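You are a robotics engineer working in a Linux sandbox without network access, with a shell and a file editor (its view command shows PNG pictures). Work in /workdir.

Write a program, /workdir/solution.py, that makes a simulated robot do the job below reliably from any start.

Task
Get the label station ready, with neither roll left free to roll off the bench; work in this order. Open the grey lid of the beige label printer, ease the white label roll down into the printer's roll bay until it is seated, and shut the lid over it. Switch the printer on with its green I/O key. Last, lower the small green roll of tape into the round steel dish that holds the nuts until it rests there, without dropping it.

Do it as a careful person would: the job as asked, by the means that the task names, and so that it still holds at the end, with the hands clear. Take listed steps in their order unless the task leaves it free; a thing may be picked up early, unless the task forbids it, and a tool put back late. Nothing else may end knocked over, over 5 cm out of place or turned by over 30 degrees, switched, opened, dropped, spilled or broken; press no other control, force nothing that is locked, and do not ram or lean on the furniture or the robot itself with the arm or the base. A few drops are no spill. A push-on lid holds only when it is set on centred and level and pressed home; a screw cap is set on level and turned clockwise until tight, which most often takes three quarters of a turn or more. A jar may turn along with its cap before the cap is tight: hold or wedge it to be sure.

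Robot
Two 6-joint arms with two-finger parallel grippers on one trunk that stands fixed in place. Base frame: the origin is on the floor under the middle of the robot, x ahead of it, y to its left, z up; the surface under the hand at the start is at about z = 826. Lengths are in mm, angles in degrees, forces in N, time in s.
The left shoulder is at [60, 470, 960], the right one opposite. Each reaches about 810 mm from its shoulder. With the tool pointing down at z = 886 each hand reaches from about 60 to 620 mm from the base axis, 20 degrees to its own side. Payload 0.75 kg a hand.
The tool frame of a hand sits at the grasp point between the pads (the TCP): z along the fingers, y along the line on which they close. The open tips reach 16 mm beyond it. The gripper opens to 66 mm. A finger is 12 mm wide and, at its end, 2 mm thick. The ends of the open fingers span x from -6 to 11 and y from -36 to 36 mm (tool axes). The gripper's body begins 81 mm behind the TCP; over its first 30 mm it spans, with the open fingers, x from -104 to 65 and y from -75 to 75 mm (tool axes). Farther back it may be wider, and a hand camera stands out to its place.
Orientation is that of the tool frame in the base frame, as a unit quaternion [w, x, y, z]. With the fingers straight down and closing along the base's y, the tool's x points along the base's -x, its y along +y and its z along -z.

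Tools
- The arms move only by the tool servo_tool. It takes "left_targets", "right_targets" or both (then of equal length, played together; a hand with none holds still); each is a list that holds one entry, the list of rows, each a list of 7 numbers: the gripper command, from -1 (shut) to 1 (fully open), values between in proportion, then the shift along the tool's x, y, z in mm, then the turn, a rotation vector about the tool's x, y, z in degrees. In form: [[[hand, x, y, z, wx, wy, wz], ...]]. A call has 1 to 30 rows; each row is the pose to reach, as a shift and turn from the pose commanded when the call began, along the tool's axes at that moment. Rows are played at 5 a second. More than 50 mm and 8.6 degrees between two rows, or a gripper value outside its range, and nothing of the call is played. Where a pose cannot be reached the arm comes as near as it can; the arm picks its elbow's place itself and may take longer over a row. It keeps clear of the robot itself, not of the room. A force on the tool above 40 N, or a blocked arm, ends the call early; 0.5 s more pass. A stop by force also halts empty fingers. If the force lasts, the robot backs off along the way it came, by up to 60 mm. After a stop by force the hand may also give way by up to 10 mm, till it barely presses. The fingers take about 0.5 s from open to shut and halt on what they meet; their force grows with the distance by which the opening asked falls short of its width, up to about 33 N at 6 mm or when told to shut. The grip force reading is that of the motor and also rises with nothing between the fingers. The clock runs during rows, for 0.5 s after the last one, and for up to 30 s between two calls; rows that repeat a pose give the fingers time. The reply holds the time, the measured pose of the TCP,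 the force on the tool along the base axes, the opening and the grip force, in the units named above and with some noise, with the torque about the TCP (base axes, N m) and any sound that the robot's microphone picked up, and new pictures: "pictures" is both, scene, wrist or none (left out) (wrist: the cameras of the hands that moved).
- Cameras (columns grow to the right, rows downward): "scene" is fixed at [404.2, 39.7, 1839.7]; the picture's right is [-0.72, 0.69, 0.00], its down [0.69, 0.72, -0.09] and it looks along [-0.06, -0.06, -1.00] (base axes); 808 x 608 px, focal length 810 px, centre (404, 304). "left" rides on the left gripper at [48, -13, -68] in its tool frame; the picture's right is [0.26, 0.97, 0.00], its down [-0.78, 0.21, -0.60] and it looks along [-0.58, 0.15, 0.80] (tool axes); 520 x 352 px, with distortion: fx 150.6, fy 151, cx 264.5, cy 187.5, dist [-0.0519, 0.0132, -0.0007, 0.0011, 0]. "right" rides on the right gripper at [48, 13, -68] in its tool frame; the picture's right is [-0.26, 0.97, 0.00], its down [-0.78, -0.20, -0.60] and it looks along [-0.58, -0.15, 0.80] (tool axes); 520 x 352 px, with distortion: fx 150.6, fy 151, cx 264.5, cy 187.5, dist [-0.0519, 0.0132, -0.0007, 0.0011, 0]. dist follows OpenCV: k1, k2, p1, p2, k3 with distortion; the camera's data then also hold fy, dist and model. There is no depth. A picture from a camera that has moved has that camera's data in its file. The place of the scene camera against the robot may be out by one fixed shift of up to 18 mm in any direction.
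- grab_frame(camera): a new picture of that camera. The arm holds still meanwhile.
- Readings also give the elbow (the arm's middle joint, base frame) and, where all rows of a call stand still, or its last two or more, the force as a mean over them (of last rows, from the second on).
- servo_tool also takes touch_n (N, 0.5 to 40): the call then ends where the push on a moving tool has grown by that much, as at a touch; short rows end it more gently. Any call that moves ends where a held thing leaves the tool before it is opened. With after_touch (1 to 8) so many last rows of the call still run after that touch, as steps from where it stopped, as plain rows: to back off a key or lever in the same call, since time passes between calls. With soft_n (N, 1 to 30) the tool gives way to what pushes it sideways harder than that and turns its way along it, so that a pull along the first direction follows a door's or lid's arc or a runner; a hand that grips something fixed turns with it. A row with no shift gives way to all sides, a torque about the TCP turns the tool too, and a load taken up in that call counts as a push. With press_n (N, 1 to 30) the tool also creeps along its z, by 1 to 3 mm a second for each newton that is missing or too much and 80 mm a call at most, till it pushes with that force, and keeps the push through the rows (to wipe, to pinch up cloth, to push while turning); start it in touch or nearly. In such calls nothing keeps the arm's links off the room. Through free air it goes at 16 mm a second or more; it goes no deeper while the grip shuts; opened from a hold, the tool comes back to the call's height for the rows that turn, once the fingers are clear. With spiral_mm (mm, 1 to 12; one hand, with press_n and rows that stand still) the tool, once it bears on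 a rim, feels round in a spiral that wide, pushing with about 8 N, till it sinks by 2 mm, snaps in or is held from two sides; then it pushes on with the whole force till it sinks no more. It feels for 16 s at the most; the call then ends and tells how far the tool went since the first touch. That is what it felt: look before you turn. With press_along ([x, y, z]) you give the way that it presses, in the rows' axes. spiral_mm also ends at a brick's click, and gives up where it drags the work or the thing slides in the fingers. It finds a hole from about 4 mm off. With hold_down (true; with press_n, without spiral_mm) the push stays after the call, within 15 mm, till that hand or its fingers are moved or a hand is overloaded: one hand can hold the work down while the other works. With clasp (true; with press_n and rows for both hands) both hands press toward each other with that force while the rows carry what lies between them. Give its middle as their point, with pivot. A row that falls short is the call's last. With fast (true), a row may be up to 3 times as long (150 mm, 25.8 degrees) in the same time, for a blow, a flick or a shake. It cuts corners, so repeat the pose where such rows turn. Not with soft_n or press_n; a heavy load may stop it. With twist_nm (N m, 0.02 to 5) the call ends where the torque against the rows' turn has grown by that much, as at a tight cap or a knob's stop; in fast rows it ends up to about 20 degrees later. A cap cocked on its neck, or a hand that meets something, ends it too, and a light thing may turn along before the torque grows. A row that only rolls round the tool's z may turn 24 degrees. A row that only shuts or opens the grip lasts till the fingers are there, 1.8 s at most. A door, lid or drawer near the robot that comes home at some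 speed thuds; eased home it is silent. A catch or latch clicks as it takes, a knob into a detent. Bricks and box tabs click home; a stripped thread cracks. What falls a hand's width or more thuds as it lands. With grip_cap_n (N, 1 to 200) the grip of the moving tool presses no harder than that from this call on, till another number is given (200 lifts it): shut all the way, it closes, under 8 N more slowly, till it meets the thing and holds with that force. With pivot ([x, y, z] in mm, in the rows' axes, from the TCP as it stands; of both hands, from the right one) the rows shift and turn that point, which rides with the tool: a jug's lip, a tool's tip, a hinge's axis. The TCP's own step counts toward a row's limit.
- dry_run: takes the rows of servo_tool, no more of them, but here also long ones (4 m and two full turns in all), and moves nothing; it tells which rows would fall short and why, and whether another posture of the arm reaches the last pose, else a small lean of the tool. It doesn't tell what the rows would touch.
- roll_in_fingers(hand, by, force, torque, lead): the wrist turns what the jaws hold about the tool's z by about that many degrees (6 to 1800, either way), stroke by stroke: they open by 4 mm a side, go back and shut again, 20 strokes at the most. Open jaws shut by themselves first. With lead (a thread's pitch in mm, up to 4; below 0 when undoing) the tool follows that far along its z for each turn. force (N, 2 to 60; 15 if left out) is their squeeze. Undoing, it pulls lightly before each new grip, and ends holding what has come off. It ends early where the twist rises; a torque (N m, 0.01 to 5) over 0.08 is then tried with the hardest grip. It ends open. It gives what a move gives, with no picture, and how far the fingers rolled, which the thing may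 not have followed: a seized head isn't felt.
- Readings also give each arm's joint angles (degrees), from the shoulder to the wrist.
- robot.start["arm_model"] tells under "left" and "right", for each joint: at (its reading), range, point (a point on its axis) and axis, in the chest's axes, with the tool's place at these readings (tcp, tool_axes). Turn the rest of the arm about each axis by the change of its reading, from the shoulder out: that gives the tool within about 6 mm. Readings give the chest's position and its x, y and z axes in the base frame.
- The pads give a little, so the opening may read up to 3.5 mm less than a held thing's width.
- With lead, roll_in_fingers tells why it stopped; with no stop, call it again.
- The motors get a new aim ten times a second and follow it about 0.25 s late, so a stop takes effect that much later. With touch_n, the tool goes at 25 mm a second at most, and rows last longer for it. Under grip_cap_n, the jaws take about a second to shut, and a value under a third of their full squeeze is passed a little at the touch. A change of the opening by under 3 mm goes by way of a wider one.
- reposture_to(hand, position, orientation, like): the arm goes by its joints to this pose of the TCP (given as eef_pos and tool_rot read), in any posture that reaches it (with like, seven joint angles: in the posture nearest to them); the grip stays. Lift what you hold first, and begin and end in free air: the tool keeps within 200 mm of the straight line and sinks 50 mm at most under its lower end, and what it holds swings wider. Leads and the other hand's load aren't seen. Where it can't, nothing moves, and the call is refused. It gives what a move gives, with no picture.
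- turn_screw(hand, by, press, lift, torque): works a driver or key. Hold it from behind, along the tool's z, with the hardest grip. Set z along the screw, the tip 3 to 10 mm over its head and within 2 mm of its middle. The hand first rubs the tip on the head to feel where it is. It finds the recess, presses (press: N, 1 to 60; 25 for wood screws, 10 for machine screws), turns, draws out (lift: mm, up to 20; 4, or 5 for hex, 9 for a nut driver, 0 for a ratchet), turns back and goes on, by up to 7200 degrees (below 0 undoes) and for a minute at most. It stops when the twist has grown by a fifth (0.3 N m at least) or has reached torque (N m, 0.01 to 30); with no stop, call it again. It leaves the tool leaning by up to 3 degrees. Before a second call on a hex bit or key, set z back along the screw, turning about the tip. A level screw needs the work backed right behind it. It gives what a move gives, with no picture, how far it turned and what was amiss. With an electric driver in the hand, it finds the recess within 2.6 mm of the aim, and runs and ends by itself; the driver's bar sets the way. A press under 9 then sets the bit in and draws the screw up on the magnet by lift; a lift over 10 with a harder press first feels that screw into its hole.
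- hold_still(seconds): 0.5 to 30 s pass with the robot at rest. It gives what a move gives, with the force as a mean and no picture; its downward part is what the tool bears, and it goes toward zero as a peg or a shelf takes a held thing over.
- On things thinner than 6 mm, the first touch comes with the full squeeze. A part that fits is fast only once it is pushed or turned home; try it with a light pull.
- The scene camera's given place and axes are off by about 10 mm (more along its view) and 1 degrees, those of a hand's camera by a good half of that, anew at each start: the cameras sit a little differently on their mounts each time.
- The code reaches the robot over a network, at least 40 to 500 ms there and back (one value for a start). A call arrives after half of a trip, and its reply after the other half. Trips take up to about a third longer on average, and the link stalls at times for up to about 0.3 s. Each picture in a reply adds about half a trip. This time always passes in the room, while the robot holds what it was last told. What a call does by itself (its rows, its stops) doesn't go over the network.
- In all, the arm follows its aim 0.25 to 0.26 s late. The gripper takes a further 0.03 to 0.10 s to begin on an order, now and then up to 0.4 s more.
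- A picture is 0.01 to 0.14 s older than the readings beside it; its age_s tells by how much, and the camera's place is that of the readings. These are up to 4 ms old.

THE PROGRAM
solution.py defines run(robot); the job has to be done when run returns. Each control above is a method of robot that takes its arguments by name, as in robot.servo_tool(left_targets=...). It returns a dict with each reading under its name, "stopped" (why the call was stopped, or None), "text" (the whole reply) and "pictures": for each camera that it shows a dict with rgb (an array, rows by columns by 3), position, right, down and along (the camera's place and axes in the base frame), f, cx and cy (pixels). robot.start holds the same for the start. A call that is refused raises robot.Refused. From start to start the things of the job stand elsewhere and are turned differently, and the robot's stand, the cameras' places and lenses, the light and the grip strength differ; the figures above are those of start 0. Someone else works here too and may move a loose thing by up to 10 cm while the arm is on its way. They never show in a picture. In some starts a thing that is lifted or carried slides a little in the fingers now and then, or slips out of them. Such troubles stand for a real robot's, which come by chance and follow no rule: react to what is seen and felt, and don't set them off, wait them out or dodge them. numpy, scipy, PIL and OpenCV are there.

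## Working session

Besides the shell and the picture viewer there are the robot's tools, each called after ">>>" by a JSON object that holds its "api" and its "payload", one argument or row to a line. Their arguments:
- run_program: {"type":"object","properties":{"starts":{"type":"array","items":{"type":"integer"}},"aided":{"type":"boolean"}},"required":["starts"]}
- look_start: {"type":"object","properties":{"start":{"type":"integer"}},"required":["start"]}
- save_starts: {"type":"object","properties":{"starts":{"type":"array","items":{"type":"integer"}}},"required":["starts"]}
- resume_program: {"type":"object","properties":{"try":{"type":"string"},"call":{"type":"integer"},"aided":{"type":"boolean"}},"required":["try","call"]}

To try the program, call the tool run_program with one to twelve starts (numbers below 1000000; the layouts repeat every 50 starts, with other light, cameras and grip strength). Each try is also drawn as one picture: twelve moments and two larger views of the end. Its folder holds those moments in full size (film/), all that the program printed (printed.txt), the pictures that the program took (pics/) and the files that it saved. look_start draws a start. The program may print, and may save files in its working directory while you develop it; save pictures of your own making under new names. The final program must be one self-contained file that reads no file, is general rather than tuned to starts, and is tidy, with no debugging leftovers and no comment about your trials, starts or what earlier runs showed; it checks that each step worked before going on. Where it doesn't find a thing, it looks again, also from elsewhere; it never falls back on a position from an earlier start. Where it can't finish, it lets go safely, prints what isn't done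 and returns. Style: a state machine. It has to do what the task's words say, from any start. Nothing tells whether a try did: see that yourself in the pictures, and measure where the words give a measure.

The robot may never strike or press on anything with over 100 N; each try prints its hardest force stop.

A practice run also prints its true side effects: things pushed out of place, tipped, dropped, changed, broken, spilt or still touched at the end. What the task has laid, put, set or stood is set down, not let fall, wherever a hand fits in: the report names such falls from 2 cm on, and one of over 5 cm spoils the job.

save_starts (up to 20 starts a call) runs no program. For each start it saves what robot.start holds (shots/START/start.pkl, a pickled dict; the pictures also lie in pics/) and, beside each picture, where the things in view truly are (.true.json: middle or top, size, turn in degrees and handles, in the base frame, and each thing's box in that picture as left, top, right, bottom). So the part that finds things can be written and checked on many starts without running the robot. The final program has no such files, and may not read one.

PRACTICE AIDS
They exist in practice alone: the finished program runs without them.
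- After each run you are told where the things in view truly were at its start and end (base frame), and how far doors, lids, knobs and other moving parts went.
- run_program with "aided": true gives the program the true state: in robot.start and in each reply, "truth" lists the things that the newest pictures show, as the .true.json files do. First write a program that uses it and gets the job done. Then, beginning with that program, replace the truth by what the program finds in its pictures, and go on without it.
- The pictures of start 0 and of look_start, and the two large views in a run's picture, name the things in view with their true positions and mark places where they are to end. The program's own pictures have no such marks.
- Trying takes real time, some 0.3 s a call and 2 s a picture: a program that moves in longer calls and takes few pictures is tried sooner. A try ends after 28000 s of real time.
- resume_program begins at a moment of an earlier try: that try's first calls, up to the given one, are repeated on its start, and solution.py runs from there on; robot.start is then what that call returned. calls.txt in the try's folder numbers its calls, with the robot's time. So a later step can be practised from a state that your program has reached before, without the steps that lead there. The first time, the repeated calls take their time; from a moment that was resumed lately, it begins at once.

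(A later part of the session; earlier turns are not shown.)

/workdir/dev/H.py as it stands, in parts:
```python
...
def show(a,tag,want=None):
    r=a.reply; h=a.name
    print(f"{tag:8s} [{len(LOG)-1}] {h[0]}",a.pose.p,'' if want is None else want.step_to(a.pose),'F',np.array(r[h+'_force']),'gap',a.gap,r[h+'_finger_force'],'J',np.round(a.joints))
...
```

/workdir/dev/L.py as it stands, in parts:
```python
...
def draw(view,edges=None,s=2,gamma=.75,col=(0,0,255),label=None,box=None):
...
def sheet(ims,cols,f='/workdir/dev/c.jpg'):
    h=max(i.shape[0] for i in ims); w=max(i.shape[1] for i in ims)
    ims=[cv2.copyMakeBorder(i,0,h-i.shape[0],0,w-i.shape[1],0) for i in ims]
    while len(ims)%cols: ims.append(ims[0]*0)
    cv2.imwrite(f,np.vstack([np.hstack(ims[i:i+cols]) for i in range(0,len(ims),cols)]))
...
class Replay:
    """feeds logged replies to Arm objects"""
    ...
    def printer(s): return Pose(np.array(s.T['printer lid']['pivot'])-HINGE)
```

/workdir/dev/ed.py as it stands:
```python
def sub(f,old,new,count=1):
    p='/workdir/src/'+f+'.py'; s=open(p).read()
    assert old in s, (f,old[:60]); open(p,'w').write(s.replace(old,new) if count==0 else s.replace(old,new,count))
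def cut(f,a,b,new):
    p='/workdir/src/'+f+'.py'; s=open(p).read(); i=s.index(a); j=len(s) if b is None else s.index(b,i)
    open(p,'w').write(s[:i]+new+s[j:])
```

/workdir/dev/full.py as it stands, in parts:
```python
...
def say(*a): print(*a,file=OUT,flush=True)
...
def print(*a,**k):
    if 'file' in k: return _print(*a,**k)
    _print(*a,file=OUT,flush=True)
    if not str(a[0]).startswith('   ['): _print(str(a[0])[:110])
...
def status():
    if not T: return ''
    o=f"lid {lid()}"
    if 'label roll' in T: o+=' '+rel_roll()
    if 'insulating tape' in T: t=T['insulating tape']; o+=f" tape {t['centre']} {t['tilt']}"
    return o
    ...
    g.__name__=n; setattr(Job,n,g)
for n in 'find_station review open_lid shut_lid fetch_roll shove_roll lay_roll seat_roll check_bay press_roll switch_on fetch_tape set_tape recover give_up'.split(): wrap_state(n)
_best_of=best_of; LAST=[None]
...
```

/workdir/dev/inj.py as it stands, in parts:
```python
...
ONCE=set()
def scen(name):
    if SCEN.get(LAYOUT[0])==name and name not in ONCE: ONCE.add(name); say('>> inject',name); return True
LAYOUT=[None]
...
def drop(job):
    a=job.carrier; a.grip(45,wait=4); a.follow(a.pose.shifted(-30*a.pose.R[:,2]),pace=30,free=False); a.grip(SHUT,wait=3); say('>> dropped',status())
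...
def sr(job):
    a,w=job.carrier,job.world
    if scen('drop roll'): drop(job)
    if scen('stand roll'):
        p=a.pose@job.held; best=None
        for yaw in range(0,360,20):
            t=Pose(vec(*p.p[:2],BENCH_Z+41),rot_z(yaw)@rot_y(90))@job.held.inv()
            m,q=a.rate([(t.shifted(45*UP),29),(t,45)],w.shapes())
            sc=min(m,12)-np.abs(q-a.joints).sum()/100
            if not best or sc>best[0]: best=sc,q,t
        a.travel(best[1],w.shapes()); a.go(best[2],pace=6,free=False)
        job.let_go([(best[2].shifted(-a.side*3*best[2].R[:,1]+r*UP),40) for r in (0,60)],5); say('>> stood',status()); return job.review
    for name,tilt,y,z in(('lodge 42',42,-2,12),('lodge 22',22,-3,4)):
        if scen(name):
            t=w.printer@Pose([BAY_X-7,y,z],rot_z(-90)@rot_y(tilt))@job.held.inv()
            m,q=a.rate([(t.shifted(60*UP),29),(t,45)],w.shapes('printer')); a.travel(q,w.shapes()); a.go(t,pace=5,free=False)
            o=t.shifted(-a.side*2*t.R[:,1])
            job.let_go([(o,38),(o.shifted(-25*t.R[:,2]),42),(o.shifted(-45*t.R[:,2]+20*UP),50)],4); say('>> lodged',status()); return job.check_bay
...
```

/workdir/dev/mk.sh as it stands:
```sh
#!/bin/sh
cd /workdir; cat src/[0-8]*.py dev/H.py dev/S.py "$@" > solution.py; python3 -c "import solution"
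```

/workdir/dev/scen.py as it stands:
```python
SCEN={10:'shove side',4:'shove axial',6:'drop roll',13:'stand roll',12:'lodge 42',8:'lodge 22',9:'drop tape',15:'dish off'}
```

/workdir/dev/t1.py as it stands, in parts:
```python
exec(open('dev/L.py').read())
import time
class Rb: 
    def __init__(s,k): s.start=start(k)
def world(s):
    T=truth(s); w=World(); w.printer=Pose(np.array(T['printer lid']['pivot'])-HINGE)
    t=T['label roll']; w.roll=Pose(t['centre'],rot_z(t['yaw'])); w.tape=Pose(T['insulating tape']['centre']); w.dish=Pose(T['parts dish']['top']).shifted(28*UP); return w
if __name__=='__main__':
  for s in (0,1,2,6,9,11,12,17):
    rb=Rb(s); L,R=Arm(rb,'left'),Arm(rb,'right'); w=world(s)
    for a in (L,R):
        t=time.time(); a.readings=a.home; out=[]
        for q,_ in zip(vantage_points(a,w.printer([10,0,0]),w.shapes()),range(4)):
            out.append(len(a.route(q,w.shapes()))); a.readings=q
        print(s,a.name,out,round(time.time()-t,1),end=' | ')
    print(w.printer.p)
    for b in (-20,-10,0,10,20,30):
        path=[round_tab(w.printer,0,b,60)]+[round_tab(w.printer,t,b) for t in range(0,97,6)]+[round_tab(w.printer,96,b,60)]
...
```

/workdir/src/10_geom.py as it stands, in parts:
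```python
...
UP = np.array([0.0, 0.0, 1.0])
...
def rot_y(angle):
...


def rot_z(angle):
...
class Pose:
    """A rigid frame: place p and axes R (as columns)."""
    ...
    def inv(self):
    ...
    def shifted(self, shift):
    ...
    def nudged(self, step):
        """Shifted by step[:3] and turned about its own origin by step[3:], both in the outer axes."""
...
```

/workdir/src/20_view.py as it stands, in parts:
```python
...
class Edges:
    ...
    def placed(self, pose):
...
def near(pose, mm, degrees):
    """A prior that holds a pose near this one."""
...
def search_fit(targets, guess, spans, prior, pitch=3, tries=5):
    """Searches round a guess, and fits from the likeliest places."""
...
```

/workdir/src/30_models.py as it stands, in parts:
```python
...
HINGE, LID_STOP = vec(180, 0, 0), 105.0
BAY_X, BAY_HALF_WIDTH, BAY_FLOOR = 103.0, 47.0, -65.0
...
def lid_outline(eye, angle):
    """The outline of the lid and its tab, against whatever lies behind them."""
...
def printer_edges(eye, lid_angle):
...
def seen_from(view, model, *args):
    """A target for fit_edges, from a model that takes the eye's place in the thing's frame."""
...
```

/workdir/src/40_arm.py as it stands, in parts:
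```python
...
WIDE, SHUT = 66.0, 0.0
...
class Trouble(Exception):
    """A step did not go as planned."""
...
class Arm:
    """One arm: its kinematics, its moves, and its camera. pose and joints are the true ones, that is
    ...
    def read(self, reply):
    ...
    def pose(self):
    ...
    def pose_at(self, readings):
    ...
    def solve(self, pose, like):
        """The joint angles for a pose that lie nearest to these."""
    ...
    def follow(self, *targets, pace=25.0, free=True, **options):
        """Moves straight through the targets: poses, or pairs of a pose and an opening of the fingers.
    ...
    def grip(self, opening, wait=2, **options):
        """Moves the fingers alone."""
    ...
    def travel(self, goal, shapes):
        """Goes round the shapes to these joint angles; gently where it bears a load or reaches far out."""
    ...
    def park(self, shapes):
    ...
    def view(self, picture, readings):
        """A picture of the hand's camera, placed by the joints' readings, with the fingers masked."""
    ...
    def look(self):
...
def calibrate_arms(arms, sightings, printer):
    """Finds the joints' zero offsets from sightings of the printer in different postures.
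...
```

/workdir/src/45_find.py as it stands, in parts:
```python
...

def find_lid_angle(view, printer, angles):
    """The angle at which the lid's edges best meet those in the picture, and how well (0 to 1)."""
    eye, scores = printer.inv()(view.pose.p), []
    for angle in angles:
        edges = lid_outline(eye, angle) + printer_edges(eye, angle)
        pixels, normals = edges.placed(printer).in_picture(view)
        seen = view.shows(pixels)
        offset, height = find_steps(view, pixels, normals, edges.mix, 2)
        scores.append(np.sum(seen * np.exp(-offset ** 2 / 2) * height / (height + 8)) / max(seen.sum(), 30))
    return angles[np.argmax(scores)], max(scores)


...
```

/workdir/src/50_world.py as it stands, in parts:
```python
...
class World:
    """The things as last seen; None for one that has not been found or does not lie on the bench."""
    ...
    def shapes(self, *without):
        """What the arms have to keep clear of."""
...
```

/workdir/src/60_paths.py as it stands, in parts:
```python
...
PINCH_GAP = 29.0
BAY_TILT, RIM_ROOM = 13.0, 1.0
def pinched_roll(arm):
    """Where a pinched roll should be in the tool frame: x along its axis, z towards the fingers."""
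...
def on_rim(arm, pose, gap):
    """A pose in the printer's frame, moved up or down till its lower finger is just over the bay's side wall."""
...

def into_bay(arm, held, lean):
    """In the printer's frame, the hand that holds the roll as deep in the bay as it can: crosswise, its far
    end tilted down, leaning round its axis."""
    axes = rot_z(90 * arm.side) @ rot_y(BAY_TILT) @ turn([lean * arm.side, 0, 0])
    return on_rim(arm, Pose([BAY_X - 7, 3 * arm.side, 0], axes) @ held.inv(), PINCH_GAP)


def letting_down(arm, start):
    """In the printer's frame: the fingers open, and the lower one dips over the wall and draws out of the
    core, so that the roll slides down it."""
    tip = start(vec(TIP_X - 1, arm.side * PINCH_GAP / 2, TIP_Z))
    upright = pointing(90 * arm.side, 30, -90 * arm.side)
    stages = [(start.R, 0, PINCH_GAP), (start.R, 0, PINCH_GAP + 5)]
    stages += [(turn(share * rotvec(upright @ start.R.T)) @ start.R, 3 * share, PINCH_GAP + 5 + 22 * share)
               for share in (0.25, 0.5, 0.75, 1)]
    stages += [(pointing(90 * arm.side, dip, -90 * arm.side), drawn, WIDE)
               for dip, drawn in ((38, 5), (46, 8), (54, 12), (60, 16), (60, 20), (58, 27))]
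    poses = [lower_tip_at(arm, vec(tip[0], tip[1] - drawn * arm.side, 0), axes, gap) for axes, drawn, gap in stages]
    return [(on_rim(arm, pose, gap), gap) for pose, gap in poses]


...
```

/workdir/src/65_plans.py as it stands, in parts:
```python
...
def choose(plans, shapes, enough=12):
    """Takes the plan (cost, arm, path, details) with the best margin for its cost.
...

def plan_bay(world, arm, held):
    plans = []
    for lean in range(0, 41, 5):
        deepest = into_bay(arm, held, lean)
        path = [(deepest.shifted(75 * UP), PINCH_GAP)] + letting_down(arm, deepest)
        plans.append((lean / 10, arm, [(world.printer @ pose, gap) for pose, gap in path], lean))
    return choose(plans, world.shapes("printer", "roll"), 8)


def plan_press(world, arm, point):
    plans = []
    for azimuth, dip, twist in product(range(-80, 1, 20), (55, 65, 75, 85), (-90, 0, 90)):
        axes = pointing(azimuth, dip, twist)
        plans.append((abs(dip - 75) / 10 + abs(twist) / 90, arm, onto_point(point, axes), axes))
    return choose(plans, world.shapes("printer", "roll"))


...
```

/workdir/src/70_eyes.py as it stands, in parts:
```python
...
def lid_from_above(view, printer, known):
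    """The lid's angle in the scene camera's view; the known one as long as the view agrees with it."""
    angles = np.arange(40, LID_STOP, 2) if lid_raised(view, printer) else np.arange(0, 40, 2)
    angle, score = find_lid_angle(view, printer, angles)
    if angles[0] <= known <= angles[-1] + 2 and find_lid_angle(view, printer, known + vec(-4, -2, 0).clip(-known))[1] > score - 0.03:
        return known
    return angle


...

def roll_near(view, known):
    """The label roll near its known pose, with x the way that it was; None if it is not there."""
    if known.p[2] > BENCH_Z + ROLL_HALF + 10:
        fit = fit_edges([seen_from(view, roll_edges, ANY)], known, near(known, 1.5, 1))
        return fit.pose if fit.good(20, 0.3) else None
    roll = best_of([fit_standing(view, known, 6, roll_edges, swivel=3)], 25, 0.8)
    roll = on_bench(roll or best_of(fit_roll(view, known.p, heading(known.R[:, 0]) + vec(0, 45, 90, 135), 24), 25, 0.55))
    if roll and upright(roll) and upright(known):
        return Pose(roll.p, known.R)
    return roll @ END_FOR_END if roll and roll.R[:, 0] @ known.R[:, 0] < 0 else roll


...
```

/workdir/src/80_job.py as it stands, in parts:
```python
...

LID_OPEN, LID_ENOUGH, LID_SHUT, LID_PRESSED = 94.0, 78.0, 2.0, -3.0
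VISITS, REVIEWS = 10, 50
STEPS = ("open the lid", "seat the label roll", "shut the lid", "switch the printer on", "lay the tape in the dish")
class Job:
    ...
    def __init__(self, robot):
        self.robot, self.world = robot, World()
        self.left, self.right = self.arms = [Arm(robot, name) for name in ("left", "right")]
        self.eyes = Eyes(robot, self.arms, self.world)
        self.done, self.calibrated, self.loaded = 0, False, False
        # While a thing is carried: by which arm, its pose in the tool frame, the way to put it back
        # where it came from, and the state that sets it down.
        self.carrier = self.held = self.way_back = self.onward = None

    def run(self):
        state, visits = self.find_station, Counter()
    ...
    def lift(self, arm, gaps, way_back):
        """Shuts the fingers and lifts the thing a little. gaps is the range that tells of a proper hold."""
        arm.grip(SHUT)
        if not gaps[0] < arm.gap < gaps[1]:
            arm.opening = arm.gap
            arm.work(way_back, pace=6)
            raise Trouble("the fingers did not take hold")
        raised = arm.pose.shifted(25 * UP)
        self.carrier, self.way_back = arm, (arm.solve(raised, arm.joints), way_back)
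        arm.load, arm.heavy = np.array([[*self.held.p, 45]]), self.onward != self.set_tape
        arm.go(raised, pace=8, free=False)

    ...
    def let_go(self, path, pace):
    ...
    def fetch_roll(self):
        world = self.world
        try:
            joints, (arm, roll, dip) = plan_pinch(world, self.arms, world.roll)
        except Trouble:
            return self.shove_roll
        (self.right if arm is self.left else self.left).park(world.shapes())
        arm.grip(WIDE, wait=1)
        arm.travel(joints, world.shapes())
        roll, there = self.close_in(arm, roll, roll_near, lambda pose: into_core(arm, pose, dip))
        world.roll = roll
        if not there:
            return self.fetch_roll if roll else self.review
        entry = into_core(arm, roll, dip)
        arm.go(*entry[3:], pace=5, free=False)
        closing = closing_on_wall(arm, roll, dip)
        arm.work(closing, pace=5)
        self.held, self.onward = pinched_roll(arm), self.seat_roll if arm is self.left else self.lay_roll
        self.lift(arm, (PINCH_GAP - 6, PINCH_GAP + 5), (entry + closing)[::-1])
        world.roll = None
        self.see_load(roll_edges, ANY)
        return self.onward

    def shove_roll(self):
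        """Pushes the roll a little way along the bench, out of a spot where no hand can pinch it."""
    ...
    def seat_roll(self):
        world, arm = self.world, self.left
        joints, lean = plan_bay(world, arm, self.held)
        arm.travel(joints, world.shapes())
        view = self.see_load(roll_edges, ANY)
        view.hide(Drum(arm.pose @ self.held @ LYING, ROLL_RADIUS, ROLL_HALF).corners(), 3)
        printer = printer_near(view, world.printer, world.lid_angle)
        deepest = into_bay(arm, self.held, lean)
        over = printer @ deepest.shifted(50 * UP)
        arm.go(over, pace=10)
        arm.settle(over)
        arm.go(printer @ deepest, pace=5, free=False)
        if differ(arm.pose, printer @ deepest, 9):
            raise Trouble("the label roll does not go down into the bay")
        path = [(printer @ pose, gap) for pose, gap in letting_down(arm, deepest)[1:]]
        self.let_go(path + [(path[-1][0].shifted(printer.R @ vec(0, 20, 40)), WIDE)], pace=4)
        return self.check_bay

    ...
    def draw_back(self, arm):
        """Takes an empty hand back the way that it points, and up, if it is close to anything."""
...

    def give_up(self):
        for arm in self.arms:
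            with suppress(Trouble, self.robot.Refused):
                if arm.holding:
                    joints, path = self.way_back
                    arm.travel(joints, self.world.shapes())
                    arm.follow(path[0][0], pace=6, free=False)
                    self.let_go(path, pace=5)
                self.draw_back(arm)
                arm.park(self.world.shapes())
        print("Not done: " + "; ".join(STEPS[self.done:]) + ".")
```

```bash
cd /workdir; cat > dev/t39.py <<'EOF'
exec(open('dev/L.py').read())
import os,re
np.set_printoptions(precision=2,suppress=True,linewidth=220)
ims=[]
for run in ['021_start54','021_start56','021_start58','021_start59','021_start60','021_start62','021_start63','021_start65']:
    rp=Replay(run); a=rp.arms['left']; d=open(f'runs/{run}/diag.txt').read()
    k=int(re.findall(r'== review \[(\d+)\]',d)[1]); first=int(re.findall(r'== open_lid \[(\d+)\]',d)[0])
    shots=[]
    for i,n,kw,r in rp:
        if n=='grab_frame' and kw['camera']=='left' and len(shots)<4: shots.append((r['pictures']['left'],a.readings))
        if i==first:
            P=rp.printer(); s=[]
            for pic,q in shots:
                f=search_fit([seen_from(a.view(pic,q),printer_edges,0)],P,(45,)*3,near(P,45,4),4); s.append((a,q,a.pose_at(q).inv()@f.pose,f.firmness))
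            P=calibrate_arms([a],s,P)
        if i==k:
            v=a.look(); print(run,rp.T['printer lid']['now'],np.array([find_lid_angle(v,P,[x])[1] for x in range(70,106,2)]))
            if run[-2:] in('59','60'):
                eye=P.inv()(v.pose.p); ims.append(draw(v,[(lid_outline(eye,x)+printer_edges(eye,x)).placed(P) for x in(93,80)],1.6,.6))
            break
sheet(ims,2)
EOF
python3 dev/t39.py
```

```text
021_start54 93.2 [0.21 0.33 0.28 0.25 0.45 0.26 0.3  0.33 0.35 0.29 0.27 0.29 0.39 0.29 0.31 0.28 0.26 0.23]
021_start56 92.4 [0.18 0.22 0.26 0.21 0.38 0.24 0.21 0.33 0.33 0.35 0.27 0.49 0.33 0.24 0.28 0.3  0.31 0.33]
021_start58 91.8 [0.2  0.29 0.25 0.29 0.29 0.23 0.24 0.34 0.36 0.3  0.4  0.42 0.29 0.27 0.28 0.29 0.28 0.25]
021_start59 93.2 [0.22 0.22 0.21 0.27 0.24 0.26 0.23 0.3  0.21 0.28 0.34 0.3  0.38 0.27 0.26 0.23 0.2  0.21]
021_start60 92.9 [0.14 0.19 0.27 0.19 0.24 0.34 0.18 0.28 0.38 0.33 0.39 0.56 0.3  0.24 0.24 0.21 0.23 0.26]
021_start62 92.0 [0.17 0.38 0.27 0.19 0.35 0.23 0.25 0.3  0.22 0.37 0.24 0.4  0.27 0.22 0.21 0.25 0.25 0.23]
021_start63 91.8 [0.14 0.24 0.33 0.23 0.27 0.24 0.28 0.23 0.26 0.33 0.36 0.45 0.32 0.25 0.22 0.24 0.27 0.31]
021_start65 93.3 [0.19 0.25 0.23 0.27 0.35 0.24 0.21 0.33 0.26 0.3  0.28 0.25 0.29 0.27 0.28 0.23 0.22 0.23]
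```

View /workdir/dev/c.jpg

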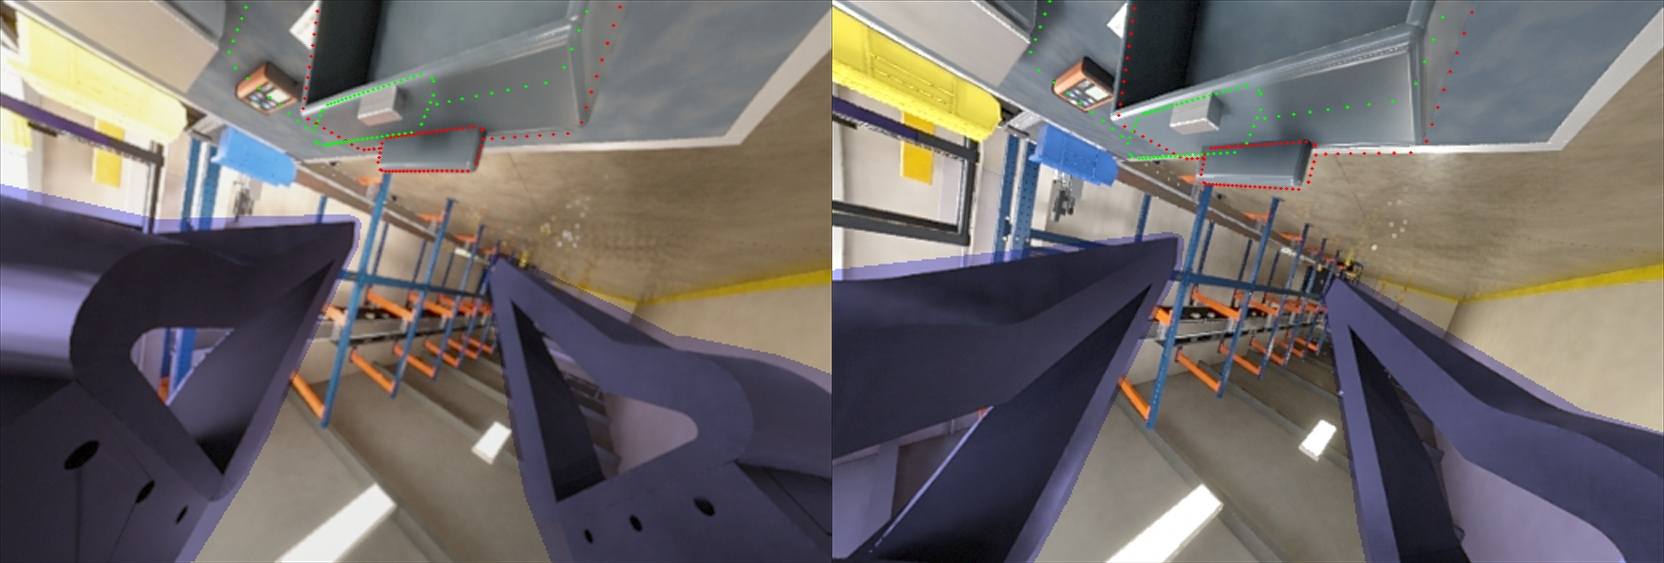

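```bash
cd /workdir; cat > /tmp/e.py <<'EOF'
exec(open('/workdir/dev/ed.py').read())
sub('45_find','''def find_lid_angle(view, printer, angles):
    """The angle at which the lid's edges best meet those in the picture, and how well (0 to 1)."""''','''def lid_scores(view, printer, angles):
    """How well (0 to 1) the lid's edges meet those in the picture at each of these angles."""''')
sub('45_find','    return angles[np.argmax(scores)], max(scores)','    return np.array(scores)')
cut('70_eyes','    angle, score = find_lid_angle','def roll_near','''    scores = lid_scores(view, printer, angles)
    agreeing = angles[scores > scores.max() - 0.05]
    return known if np.abs(agreeing + 1 - known).min() < 4 else angles[scores.argmax()]


def lid_near(view, printer, expected):
    """The lid's angle in a hand's view; the farther from the expected one, the clearer it has to show."""
    angles = np.arange(max(expected - 12, 0), min(expected + 12, LID_STOP) + 1)
    return angles[np.argmax(lid_scores(view, printer, angles) - 0.014 * np.abs(angles - expected))]


''')
sub('80_job','94.0, 78.0, 2.0','94.0, 85.0, 2.0')
EOF
python3 /tmp/e.py
sed -i "s/^wrapf('find_lid_angle'.*/wrapf('lid_near',lambda r,v,p,e:say('  lid near',r,'expected',e,'true',lid() if T else ''))\nwrapf('lid_from_above',lambda r,v,p,e:say('  lid above',r,'known',e,'true',lid() if T else ''))/" dev/full.py
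cat > dev/t40.py <<'EOF'
exec(open('dev/t1.py').read().split("if __name__")[0])
np.set_printoptions(precision=1,suppress=True,linewidth=220)
rb=Rb(0); L=Arm(rb,'left'); L.readings=L.home; rng=np.random.default_rng(1)
for ang in (80,83,85,88,92):
  out=[]
  for x in (305,355,405):
    for y in (45,95,145):
      ok=0
      for k in range(8):
        w=World(); e=rng.normal(size=2)*4; w.printer=Pose([x+e[0],y+e[1],903],rot_z(rng.normal()*.7)); w.dish=Pose([x+135,y-205,868]); w.lid_angle=ang
        held=pinched_roll(L).nudged(rng.normal(size=6)*[2,1.5,2,3,4,1])
        try: plan_bay(w,L,held); ok+=1
        except Trouble: pass
      out.append(ok)
  print(ang,out)
EOF
python3 dev/t40.py
```

```text
80 [0, 0, 0, 0, 0, 0, 0, 0, 0]
83 [0, 0, 0, 1, 1, 1, 0, 0, 0]
85 [2, 3, 2, 3, 2, 0, 2, 6, 1]
88 [7, 8, 8, 7, 7, 7, 7, 7, 6]
92 [8, 8, 8, 8, 8, 8, 8, 8, 8]
```

```bash
cd /workdir; cat > /tmp/e.py <<'EOF'
exec(open('/workdir/dev/ed.py').read())
cut('60_paths','def into_bay','def letting_down','''def into_bay(arm, held):
    """In the printer's frame, the hand that holds the roll as deep in the bay as it can: crosswise, with
    its far end tilted down."""
    roll = Pose([BAY_X - 7, 3 * arm.side, 0], rot_z(90 * arm.side) @ rot_y(BAY_TILT))
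    return on_rim(arm, roll @ held.inv(), PINCH_GAP)


''')
cut('65_plans','def plan_bay','def plan_press','''def plan_bay(world, arm, held):
    """The joint angles with which the held roll hangs over the bay."""
    deepest = into_bay(arm, held)
    path = [(deepest.shifted(75 * UP), PINCH_GAP)] + letting_down(arm, deepest)
    plan = 0, arm, [(world.printer @ pose, gap) for pose, gap in path], None
    return choose([plan], world.shapes("printer", "lid", "roll"))[0]


''')
sub('80_job','''        joints, lean = plan_bay(world, arm, self.held)
        arm.travel(joints, world.shapes())
''','''        arm.travel(plan_bay(world, arm, self.held), world.shapes())
''')
sub('80_job','into_bay(arm, self.held, lean)','into_bay(arm, self.held)')
sub('80_job','''        self.carrier = self.held = self.way_back = self.onward = None
''','''        self.carrier = self.held = self.way_back = self.onward = None
        self.setbacks = 0
''')
sub('80_job','''        self.carrier, self.way_back = arm, (arm.solve(raised, arm.joints), way_back)
''','''        self.carrier, self.way_back, self.setbacks = arm, (arm.solve(raised, arm.joints), way_back), 0
''')
sub('80_job','''                return self.onward
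            self.draw_back(arm)
''','''                self.setbacks += 1
                return self.onward if self.setbacks < 3 else self.put_back
            self.draw_back(arm)
''')
cut('80_job','    def give_up(self):',None,'''    def put_back(self):
        """Sets the load down where it was taken from."""
        arm, (joints, path) = self.carrier, self.way_back
        arm.travel(joints, self.world.shapes())
        arm.follow(path[0][0], pace=6, free=False)
        self.let_go(path, pace=5)
        return self.review

    def give_up(self):
        for arm in self.arms:
            with suppress(Trouble, self.robot.Refused):
                if arm.holding:
                    self.put_back()
                self.draw_back(arm)
                arm.park(self.world.shapes())
        print("Not done: " + "; ".join(STEPS[self.done:]) + ".")
''')
EOF
python3 /tmp/e.py
sed -i 's/set_tape recover give_up/set_tape recover put_back give_up/' dev/full.py
python3 - <<'EOF'
s=open('/workdir/dev/inj.py').read()
s=s.replace("    if scen('drop roll'): drop(job)\n","""    if scen('drop roll'):
        a.grip(60,wait=3); a.follow(a.pose.shifted(-50*a.pose.R[:,2]),pace=25,free=False); a.grip(SHUT,wait=3); say('>> dropped',status())
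    if SCEN.get(LAYOUT[0])=='stuck' and len(ONCE)<3: ONCE.add(len(ONCE)); raise Trouble('injected')
""")
open('/workdir/dev/inj.py','w').write(s)
EOF
echo "SCEN={10:'shove side',4:'shove axial',6:'drop roll',12:'stuck'}" > dev/scen.py
dev/mk.sh dev/full.py dev/inj.py dev/scen.py
```

```text
(no output)
```

>>> {"api": "run_program", "payload": {
  "starts": [60,54,56,62,9],
  "aided": true
}}

```text
start 60: the program ran to its end; ended at 362 s after 169 calls; force stops 0; side effects: none; picture: runs/022_start60/film.png
truly, at the start (base frame, mm): printer lid middle [507.0, 95.0, 928.0], turned to -0.0 degrees (shut 0.0, open 105.0); label roll middle [350.0, -60.0, 864.0], turned -14.0 degrees; printer power key middle [405.0, 135.0, 901.0], slid to -0.0 (shut 0.0, open 2.0); insulating tape middle [361.0, -260.0, 835.0], turned -103.0 degrees; parts dish top [540.0, -110.0, 840.0], turned -90.0 degrees; print key middle [405.0, 55.0, 901.0], slid to -0.0 (shut 0.0, open 2.0); label printer middle [467.0, 95.0, 864.0], turned -90.0 degrees; nut middle [510.0, -122.0, 844.0], turned 25.0 degrees; nut middle [532.0, -80.0, 844.0], turned -21.0 degrees; nut middle [538.0, -113.0, 844.0], turned 2.0 degrees; steel parts dish middle [540.0, -110.0, 847.0], turned -90.0 degrees; nut middle [544.0, -141.0, 844.0], turned -90.0 degrees; nut middle [566.0, -126.0, 844.0], turned -67.0 degrees; nut middle [570.0, -99.0, 844.0], turned -44.0 degrees
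truly, at the end (base frame, mm): printer lid middle [507.0, 95.0, 928.0], turned to -0.0 degrees (shut 0.0, open 105.0); printer's roll bay top [508.0, 95.0, 838.0], turned -90.0 degrees; printer power key middle [405.0, 135.0, 901.0], slid to -0.0 (shut 0.0, open 2.0); insulating tape middle [541.0, -110.0, 857.0], turned -103.0 degrees; parts dish top [540.0, -110.0, 840.0], turned -90.0 degrees; scale power key middle [372.0, -560.0, 869.0], slid to -0.0 (shut 0.0, open 2.0); tare key middle [372.0, -600.0, 869.0], slid to -0.0 (shut 0.0, open 2.0); parts scale middle [475.0, -485.0, 863.0], turned -90.0 degrees
truly, parts that move: printer lid turns from 0 (shut) to 105 (open) degrees: -0 at the start, -0 to 93.8 on the way, -0 at the end; printer power key slides from 0 (shut) to 2 (open) mm: -0 at the start, -0 to 1.5 on the way, -0 at the end; print key slides from 0 (shut) to 2 (open) mm: -0 at the start, -0 to -0 on the way, -0 at the end; scale power key slides from 0 (shut) to 2 (open) mm: -0 at the start, -0 to -0 on the way, -0 at the end; tare key slides from 0 (shut) to 2 (open) mm: -0 at the start, -0 to -0 on the way, -0 at the end; scanner trigger slides from 0 (shut) to 4 (open) mm: -0 at the start, -0 to -0 on the way, -0 at the end; left bench drawer slides from 0 (shut) to 360 (open) mm: 0 at the start, 0 to 0 on the way, 0 at the end; right bench drawer slides from 0 (shut) to 360 (open) mm: 0 at the start, 0 to 0 on the way, 0 at the end
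The dish is not where it was.
The label station is ready.
find_station open_lid shove_roll fetch_roll seat_roll check_bay shut_lid switch_on fetch_tape set_tape set_tape cpu 52

start 54: the program ran to its end; ended at 428 s after 217 calls; force stops 0; side effects: none; picture: runs/022_start54/film.png
truly, at the start (base frame, mm): printer lid middle [407.0, 145.0, 928.0], turned to -0.0 degrees (shut 0.0, open 105.0); label roll middle [259.0, -82.0, 864.0], turned -16.0 degrees; printer power key middle [305.0, 185.0, 901.0], slid to -0.0 (shut 0.0, open 2.0); insulating tape middle [241.0, -190.0, 835.0], turned -90.0 degrees; parts dish top [440.0, -60.0, 840.0], turned -90.0 degrees; print key middle [305.0, 105.0, 901.0], slid to -0.0 (shut 0.0, open 2.0); label printer middle [367.0, 145.0, 864.0], turned -90.0 degrees; nut middle [410.0, -72.0, 844.0], turned 25.0 degrees; nut middle [438.0, -63.0, 844.0], turned 2.0 degrees; nut middle [444.0, -91.0, 844.0], turned -90.0 degrees; label printer plug middle [535.0, 313.0, 906.0], turned 0.0 degrees; nut middle [432.0, -30.0, 844.0], turned -21.0 degrees; steel parts dish middle [440.0, -60.0, 847.0], turned -90.0 degrees; nut middle [466.0, -76.0, 844.0], turned -67.0 degrees; nut middle [470.0, -49.0, 844.0], turned -44.0 degrees; label printer cord middle [509.0, 237.0, 836.0]
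truly, at the end (base frame, mm): printer lid middle [407.0, 145.0, 928.0], turned to -0.0 degrees (shut 0.0, open 105.0); printer power key middle [305.0, 185.0, 901.0], slid to -0.0 (shut 0.0, open 2.0); insulating tape middle [443.0, -59.0, 857.0], turned -72.0 degrees; parts dish top [441.0, -60.0, 840.0], turned -91.0 degrees; scale power key middle [272.0, -510.0, 869.0], slid to -0.0 (shut 0.0, open 2.0); tare key middle [272.0, -550.0, 869.0], slid to -0.0 (shut 0.0, open 2.0); parts scale middle [375.0, -435.0, 863.0], turned -90.0 degrees; label printer plug middle [535.0, 313.0, 906.0], turned 0.0 degrees
truly, parts that move: printer lid turns from 0 (shut) to 105 (open) degrees: -0 at the start, -0 to 99.8 on the way, -0 at the end; printer power key slides from 0 (shut) to 2 (open) mm: -0 at the start, -0 to 1.5 on the way, -0 at the end; print key slides from 0 (shut) to 2 (open) mm: -0 at the start, -0 to -0 on the way, -0 at the end; scale power key slides from 0 (shut) to 2 (open) mm: -0 at the start, -0 to -0 on the way, -0 at the end; tare key slides from 0 (shut) to 2 (open) mm: -0 at the start, -0 to -0 on the way, -0 at the end; scanner trigger slides from 0 (shut) to 4 (open) mm: -0 at the start, -0 to -0 on the way, -0 at the end; left bench drawer slides from 0 (shut) to 360 (open) mm: 0 at the start, 0 to 0 on the way, 0 at the end
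A thing is not where it was; looking again.
The label station is ready.
find_station open_lid shove_roll fetch_roll lay_roll fetch_roll seat_roll check_bay shut_lid shut_lid shut_lid switch_on fetch_tape set_tape cpu 65

start 56: the program ran to its end; ended at 2964 s after 1036 calls; force stops 0; side effects: label roll is still touched; picture: runs/022_start56/film.png
truly, at the start (base frame, mm): printer lid middle [457.0, 145.0, 928.0], turned to -0.0 degrees (shut 0.0, open 105.0); label roll middle [326.0, -22.0, 864.0], turned -21.0 degrees; printer power key middle [355.0, 185.0, 901.0], slid to -0.0 (shut 0.0, open 2.0); insulating tape middle [447.0, -213.0, 835.0], turned 42.0 degrees; parts dish top [490.0, -60.0, 840.0], turned -90.0 degrees; print key middle [355.0, 105.0, 901.0], slid to -0.0 (shut 0.0, open 2.0); scale power key middle [322.0, -510.0, 869.0], slid to -0.0 (shut 0.0, open 2.0); tare key middle [322.0, -550.0, 869.0], slid to -0.0 (shut 0.0, open 2.0); parts scale middle [425.0, -435.0, 863.0], turned -90.0 degrees; label printer middle [417.0, 145.0, 864.0], turned -90.0 degrees; label printer plug middle [585.0, 313.0, 906.0], turned 0.0 degrees; label printer cord middle [559.0, 237.0, 836.0]; nut middle [482.0, -30.0, 844.0], turned -21.0 degrees; nut middle [460.0, -72.0, 844.0], turned 25.0 degrees
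truly, at the end (base frame, mm): printer lid middle [564.0, 145.0, 979.0], turned to 92.8 degrees (shut 0.0, open 105.0); label roll middle [218.0, 29.0, 844.0], turned 0.0 degrees; printer's roll bay top [458.0, 145.0, 838.0], turned -90.0 degrees; printer power key middle [355.0, 185.0, 901.0], slid to -0.0 (shut 0.0, open 2.0); insulating tape middle [447.0, -213.0, 835.0], turned 42.0 degrees; parts dish top [490.0, -60.0, 840.0], turned -90.0 degrees; scale power key middle [322.0, -510.0, 869.0], slid to -0.0 (shut 0.0, open 2.0); tare key middle [322.0, -550.0, 869.0], slid to -0.0 (shut 0.0, open 2.0); parts scale middle [425.0, -435.0, 863.0], turned -90.0 degrees
truly, parts that move: printer lid turns from 0 (shut) to 105 (open) degrees: -0 at the start, -0 to 94 on the way, 92.8 at the end; printer power key slides from 0 (shut) to 2 (open) mm: -0 at the start, -0 to -0 on the way, -0 at the end; print key slides from 0 (shut) to 2 (open) mm: -0 at the start, -0 to -0 on the way, -0 at the end; scale power key slides from 0 (shut) to 2 (open) mm: -0 at the start, -0 to -0 on the way, -0 at the end; tare key slides from 0 (shut) to 2 (open) mm: -0 at the start, -0 to -0 on the way, -0 at the end; scanner trigger slides from 0 (shut) to 4 (open) mm: -0 at the start, -0 to -0 on the way, -0 at the end; left bench drawer slides from 0 (shut) to 360 (open) mm: 0 at the start, 0 to 0 on the way, 0 at the end
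abel roll is not to be seen
review: the label roll is not to be seen
review: the label roll is not to be seen
review: the label roll is not to be seen
review: the label roll is not to be seen
review: the label roll is not to be seen
review: the label roll is not to be seen
review: the label roll is not to be seen
review: the label roll is not to be seen
review: the label roll is not to be seen
review: the label roll is not to be seen
review: the label roll is not to be seen
review: the label roll is not to be seen
review: the label roll is not to be seen
review: the label roll is not to be seen
review: the label roll is not to be seen
review: the label roll is not to be seen
review: the label roll is not to be seen
review: the label roll is not to be seen
review: the label roll is not to be seen
review: the label roll is not to be seen
review: the label roll is not to be seen
review: the label roll is not to be seen
review: the label roll is not to be seen
review: the label roll is not to be seen
review: the label roll is not to be seen
review: the label roll is not to be seen
review: the label roll is not to be seen
review: the label roll is not to be seen
review: the label roll is not to be seen
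review: the label roll is not to be seen
review: the label roll is not to be seen
review: the label roll is not to be seen
review: the label roll is not to be seen
review: the label roll is not to be seen
review: the label roll is not to be seen
review: the label roll is not to be seen
review: the label roll is not to be seen
review: the label roll is not to be seen
review: the label roll is not to be seen
review: the label roll is not to be seen
review: the label roll is not to be seen
review: the label roll is not to be seen
review: the label roll is not to be seen
review: the label roll is not to be seen
review: the label roll is not to be seen
review: the label roll is not to be seen
review: the label roll is not to be seen
Not done: seat the label roll; shut the lid; switch the printer on; lay the tape in the dish.
find_station open_lid fetch_roll seat_roll recover recover recover recover recover recover recover recover recover recover recover recover recover recover recover recover recover recover recover recover recover recover recover recover recover recover recover recover recover recover recover recover recover recover recover recover recover recover recover recover recover recover recover recover recover recover recover recover recover give_up cpu 921

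start 62: the program ran to its end; ended at 322 s after 161 calls; force stops 0; side effects: none; picture: runs/022_start62/film.png
truly, at the start (base frame, mm): printer lid middle [507.0, 145.0, 928.0], turned to -0.0 degrees (shut 0.0, open 105.0); label roll middle [343.0, -84.0, 864.0], turned 120.0 degrees; printer power key middle [405.0, 185.0, 901.0], slid to -0.0 (shut 0.0, open 2.0); insulating tape middle [532.0, -192.0, 835.0], turned 66.0 degrees; parts dish top [540.0, -60.0, 840.0], turned -90.0 degrees; print key middle [405.0, 105.0, 901.0], slid to -0.0 (shut 0.0, open 2.0); label printer middle [467.0, 145.0, 864.0], turned -90.0 degrees; nut middle [510.0, -72.0, 844.0], turned 25.0 degrees; nut middle [538.0, -63.0, 844.0], turned 2.0 degrees; nut middle [532.0, -30.0, 844.0], turned -21.0 degrees; nut middle [544.0, -91.0, 844.0], turned -90.0 degrees; steel parts dish middle [540.0, -60.0, 847.0], turned -90.0 degrees; nut middle [566.0, -76.0, 844.0], turned -67.0 degrees; nut middle [570.0, -49.0, 844.0], turned -44.0 degrees
truly, at the end (base frame, mm): printer lid middle [507.0, 145.0, 928.0], turned to -0.0 degrees (shut 0.0, open 105.0); printer's roll bay top [508.0, 145.0, 838.0], turned -90.0 degrees; printer power key middle [405.0, 185.0, 901.0], slid to -0.0 (shut 0.0, open 2.0); insulating tape middle [540.0, -57.0, 857.0], turned 63.0 degrees; parts dish top [540.0, -60.0, 840.0], turned -90.0 degrees; scale power key middle [372.0, -510.0, 869.0], slid to -0.0 (shut 0.0, open 2.0); tare key middle [372.0, -550.0, 869.0], slid to -0.0 (shut 0.0, open 2.0); parts scale middle [475.0, -435.0, 863.0], turned -90.0 degrees
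truly, parts that move: printer lid turns from 0 (shut) to 105 (open) degrees: -0 at the start, -0 to 92.9 on the way, -0 at the end; printer power key slides from 0 (shut) to 2 (open) mm: -0 at the start, -0 to 1.3 on the way, -0 at the end; print key slides from 0 (shut) to 2 (open) mm: -0 at the start, -0 to -0 on the way, -0 at the end; scale power key slides from 0 (shut) to 2 (open) mm: -0 at the start, -0 to -0 on the way, -0 at the end; tare key slides from 0 (shut) to 2 (open) mm: -0 at the start, -0 to -0 on the way, -0 at the end; scanner trigger slides from 0 (shut) to 4 (open) mm: -0 at the start, -0 to -0 on the way, -0 at the end; left bench drawer slides from 0 (shut) to 360 (open) mm: 0 at the start, 0 to 0 on the way, 0 at the end
seat_roll: injected
seat_roll: injected
seat_roll: injected
The label station is ready.
find_station open_lid fetch_roll recover recover recover put_back fetch_roll seat_roll check_bay shut_lid switch_on fetch_tape set_tape cpu 51

start 9: the program ran to its end; ended at 330 s after 174 calls; force stops 0; side effects: none; picture: runs/022_start9/film.png
truly, at the start (base frame, mm): printer lid middle [457.0, 45.0, 928.0], turned to -0.0 degrees (shut 0.0, open 105.0); label roll middle [354.0, -152.0, 864.0], turned 15.0 degrees; printer power key middle [355.0, 85.0, 901.0], slid to -0.0 (shut 0.0, open 2.0); insulating tape middle [328.0, -307.0, 835.0], turned -130.0 degrees; parts dish top [490.0, -160.0, 840.0], turned -90.0 degrees; print key middle [355.0, 5.0, 901.0], slid to -0.0 (shut 0.0, open 2.0); label printer middle [417.0, 45.0, 864.0], turned -90.0 degrees; nut middle [460.0, -172.0, 844.0], turned 25.0 degrees; nut middle [482.0, -130.0, 844.0], turned -21.0 degrees; nut middle [488.0,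 -163.0, 844.0], turned 2.0 degrees; steel parts dish middle [490.0, -160.0, 847.0], turned -90.0 degrees; nut middle [494.0, -191.0, 844.0], turned -90.0 degrees; nut middle [516.0, -176.0, 844.0], turned -67.0 degrees; nut middle [520.0, -149.0, 844.0], turned -44.0 degrees; label printer plug middle [585.0, 213.0, 906.0], turned 0.0 degrees; label printer cord middle [559.0, 137.0, 836.0]
truly, at the end (base frame, mm): printer lid middle [457.0, 45.0, 928.0], turned to -0.0 degrees (shut 0.0, open 105.0); printer's roll bay top [458.0, 45.0, 838.0], turned -90.0 degrees; printer power key middle [355.0, 85.0, 901.0], slid to -0.0 (shut 0.0, open 2.0); insulating tape middle [491.0, -161.0, 857.0], turned -116.0 degrees; parts dish top [490.0, -160.0, 840.0], turned -90.0 degrees; scale power key middle [322.0, -610.0, 869.0], slid to -0.0 (shut 0.0, open 2.0); tare key middle [322.0, -650.0, 869.0], slid to -0.0 (shut 0.0, open 2.0); parts scale middle [425.0, -535.0, 863.0], turned -90.0 degrees
truly, parts that move: printer lid turns from 0 (shut) to 105 (open) degrees: -0 at the start, -0 to 93.7 on the way, -0 at the end; printer power key slides from 0 (shut) to 2 (open) mm: -0 at the start, -0 to 1.5 on the way, -0 at the end; print key slides from 0 (shut) to 2 (open) mm: -0 at the start, -0 to -0 on the way, -0 at the end; scale power key slides from 0 (shut) to 2 (open) mm: -0 at the start, -0 to -0 on the way, -0 at the end; tare key slides from 0 (shut) to 2 (open) mm: -0 at the start, -0 to -0 on the way, -0 at the end; scanner trigger slides from 0 (shut) to 4 (open) mm: -0 at the start, -0 to -0 on the way, -0 at the end; left bench drawer slides from 0 (shut) to 360 (open) mm: 0 at the start, 0 to 0 on the way, 0 at the end; right bench drawer slides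 from 0 (shut) to 360 (open) mm: 0 at the start, 0 to 0 on the way, 0 at the end
A thing is not where it was; looking again.
The label station is ready.
find_station open_lid fetch_roll fetch_roll lay_roll fetch_roll seat_roll check_bay shut_lid switch_on fetch_tape set_tape cpu 54
```

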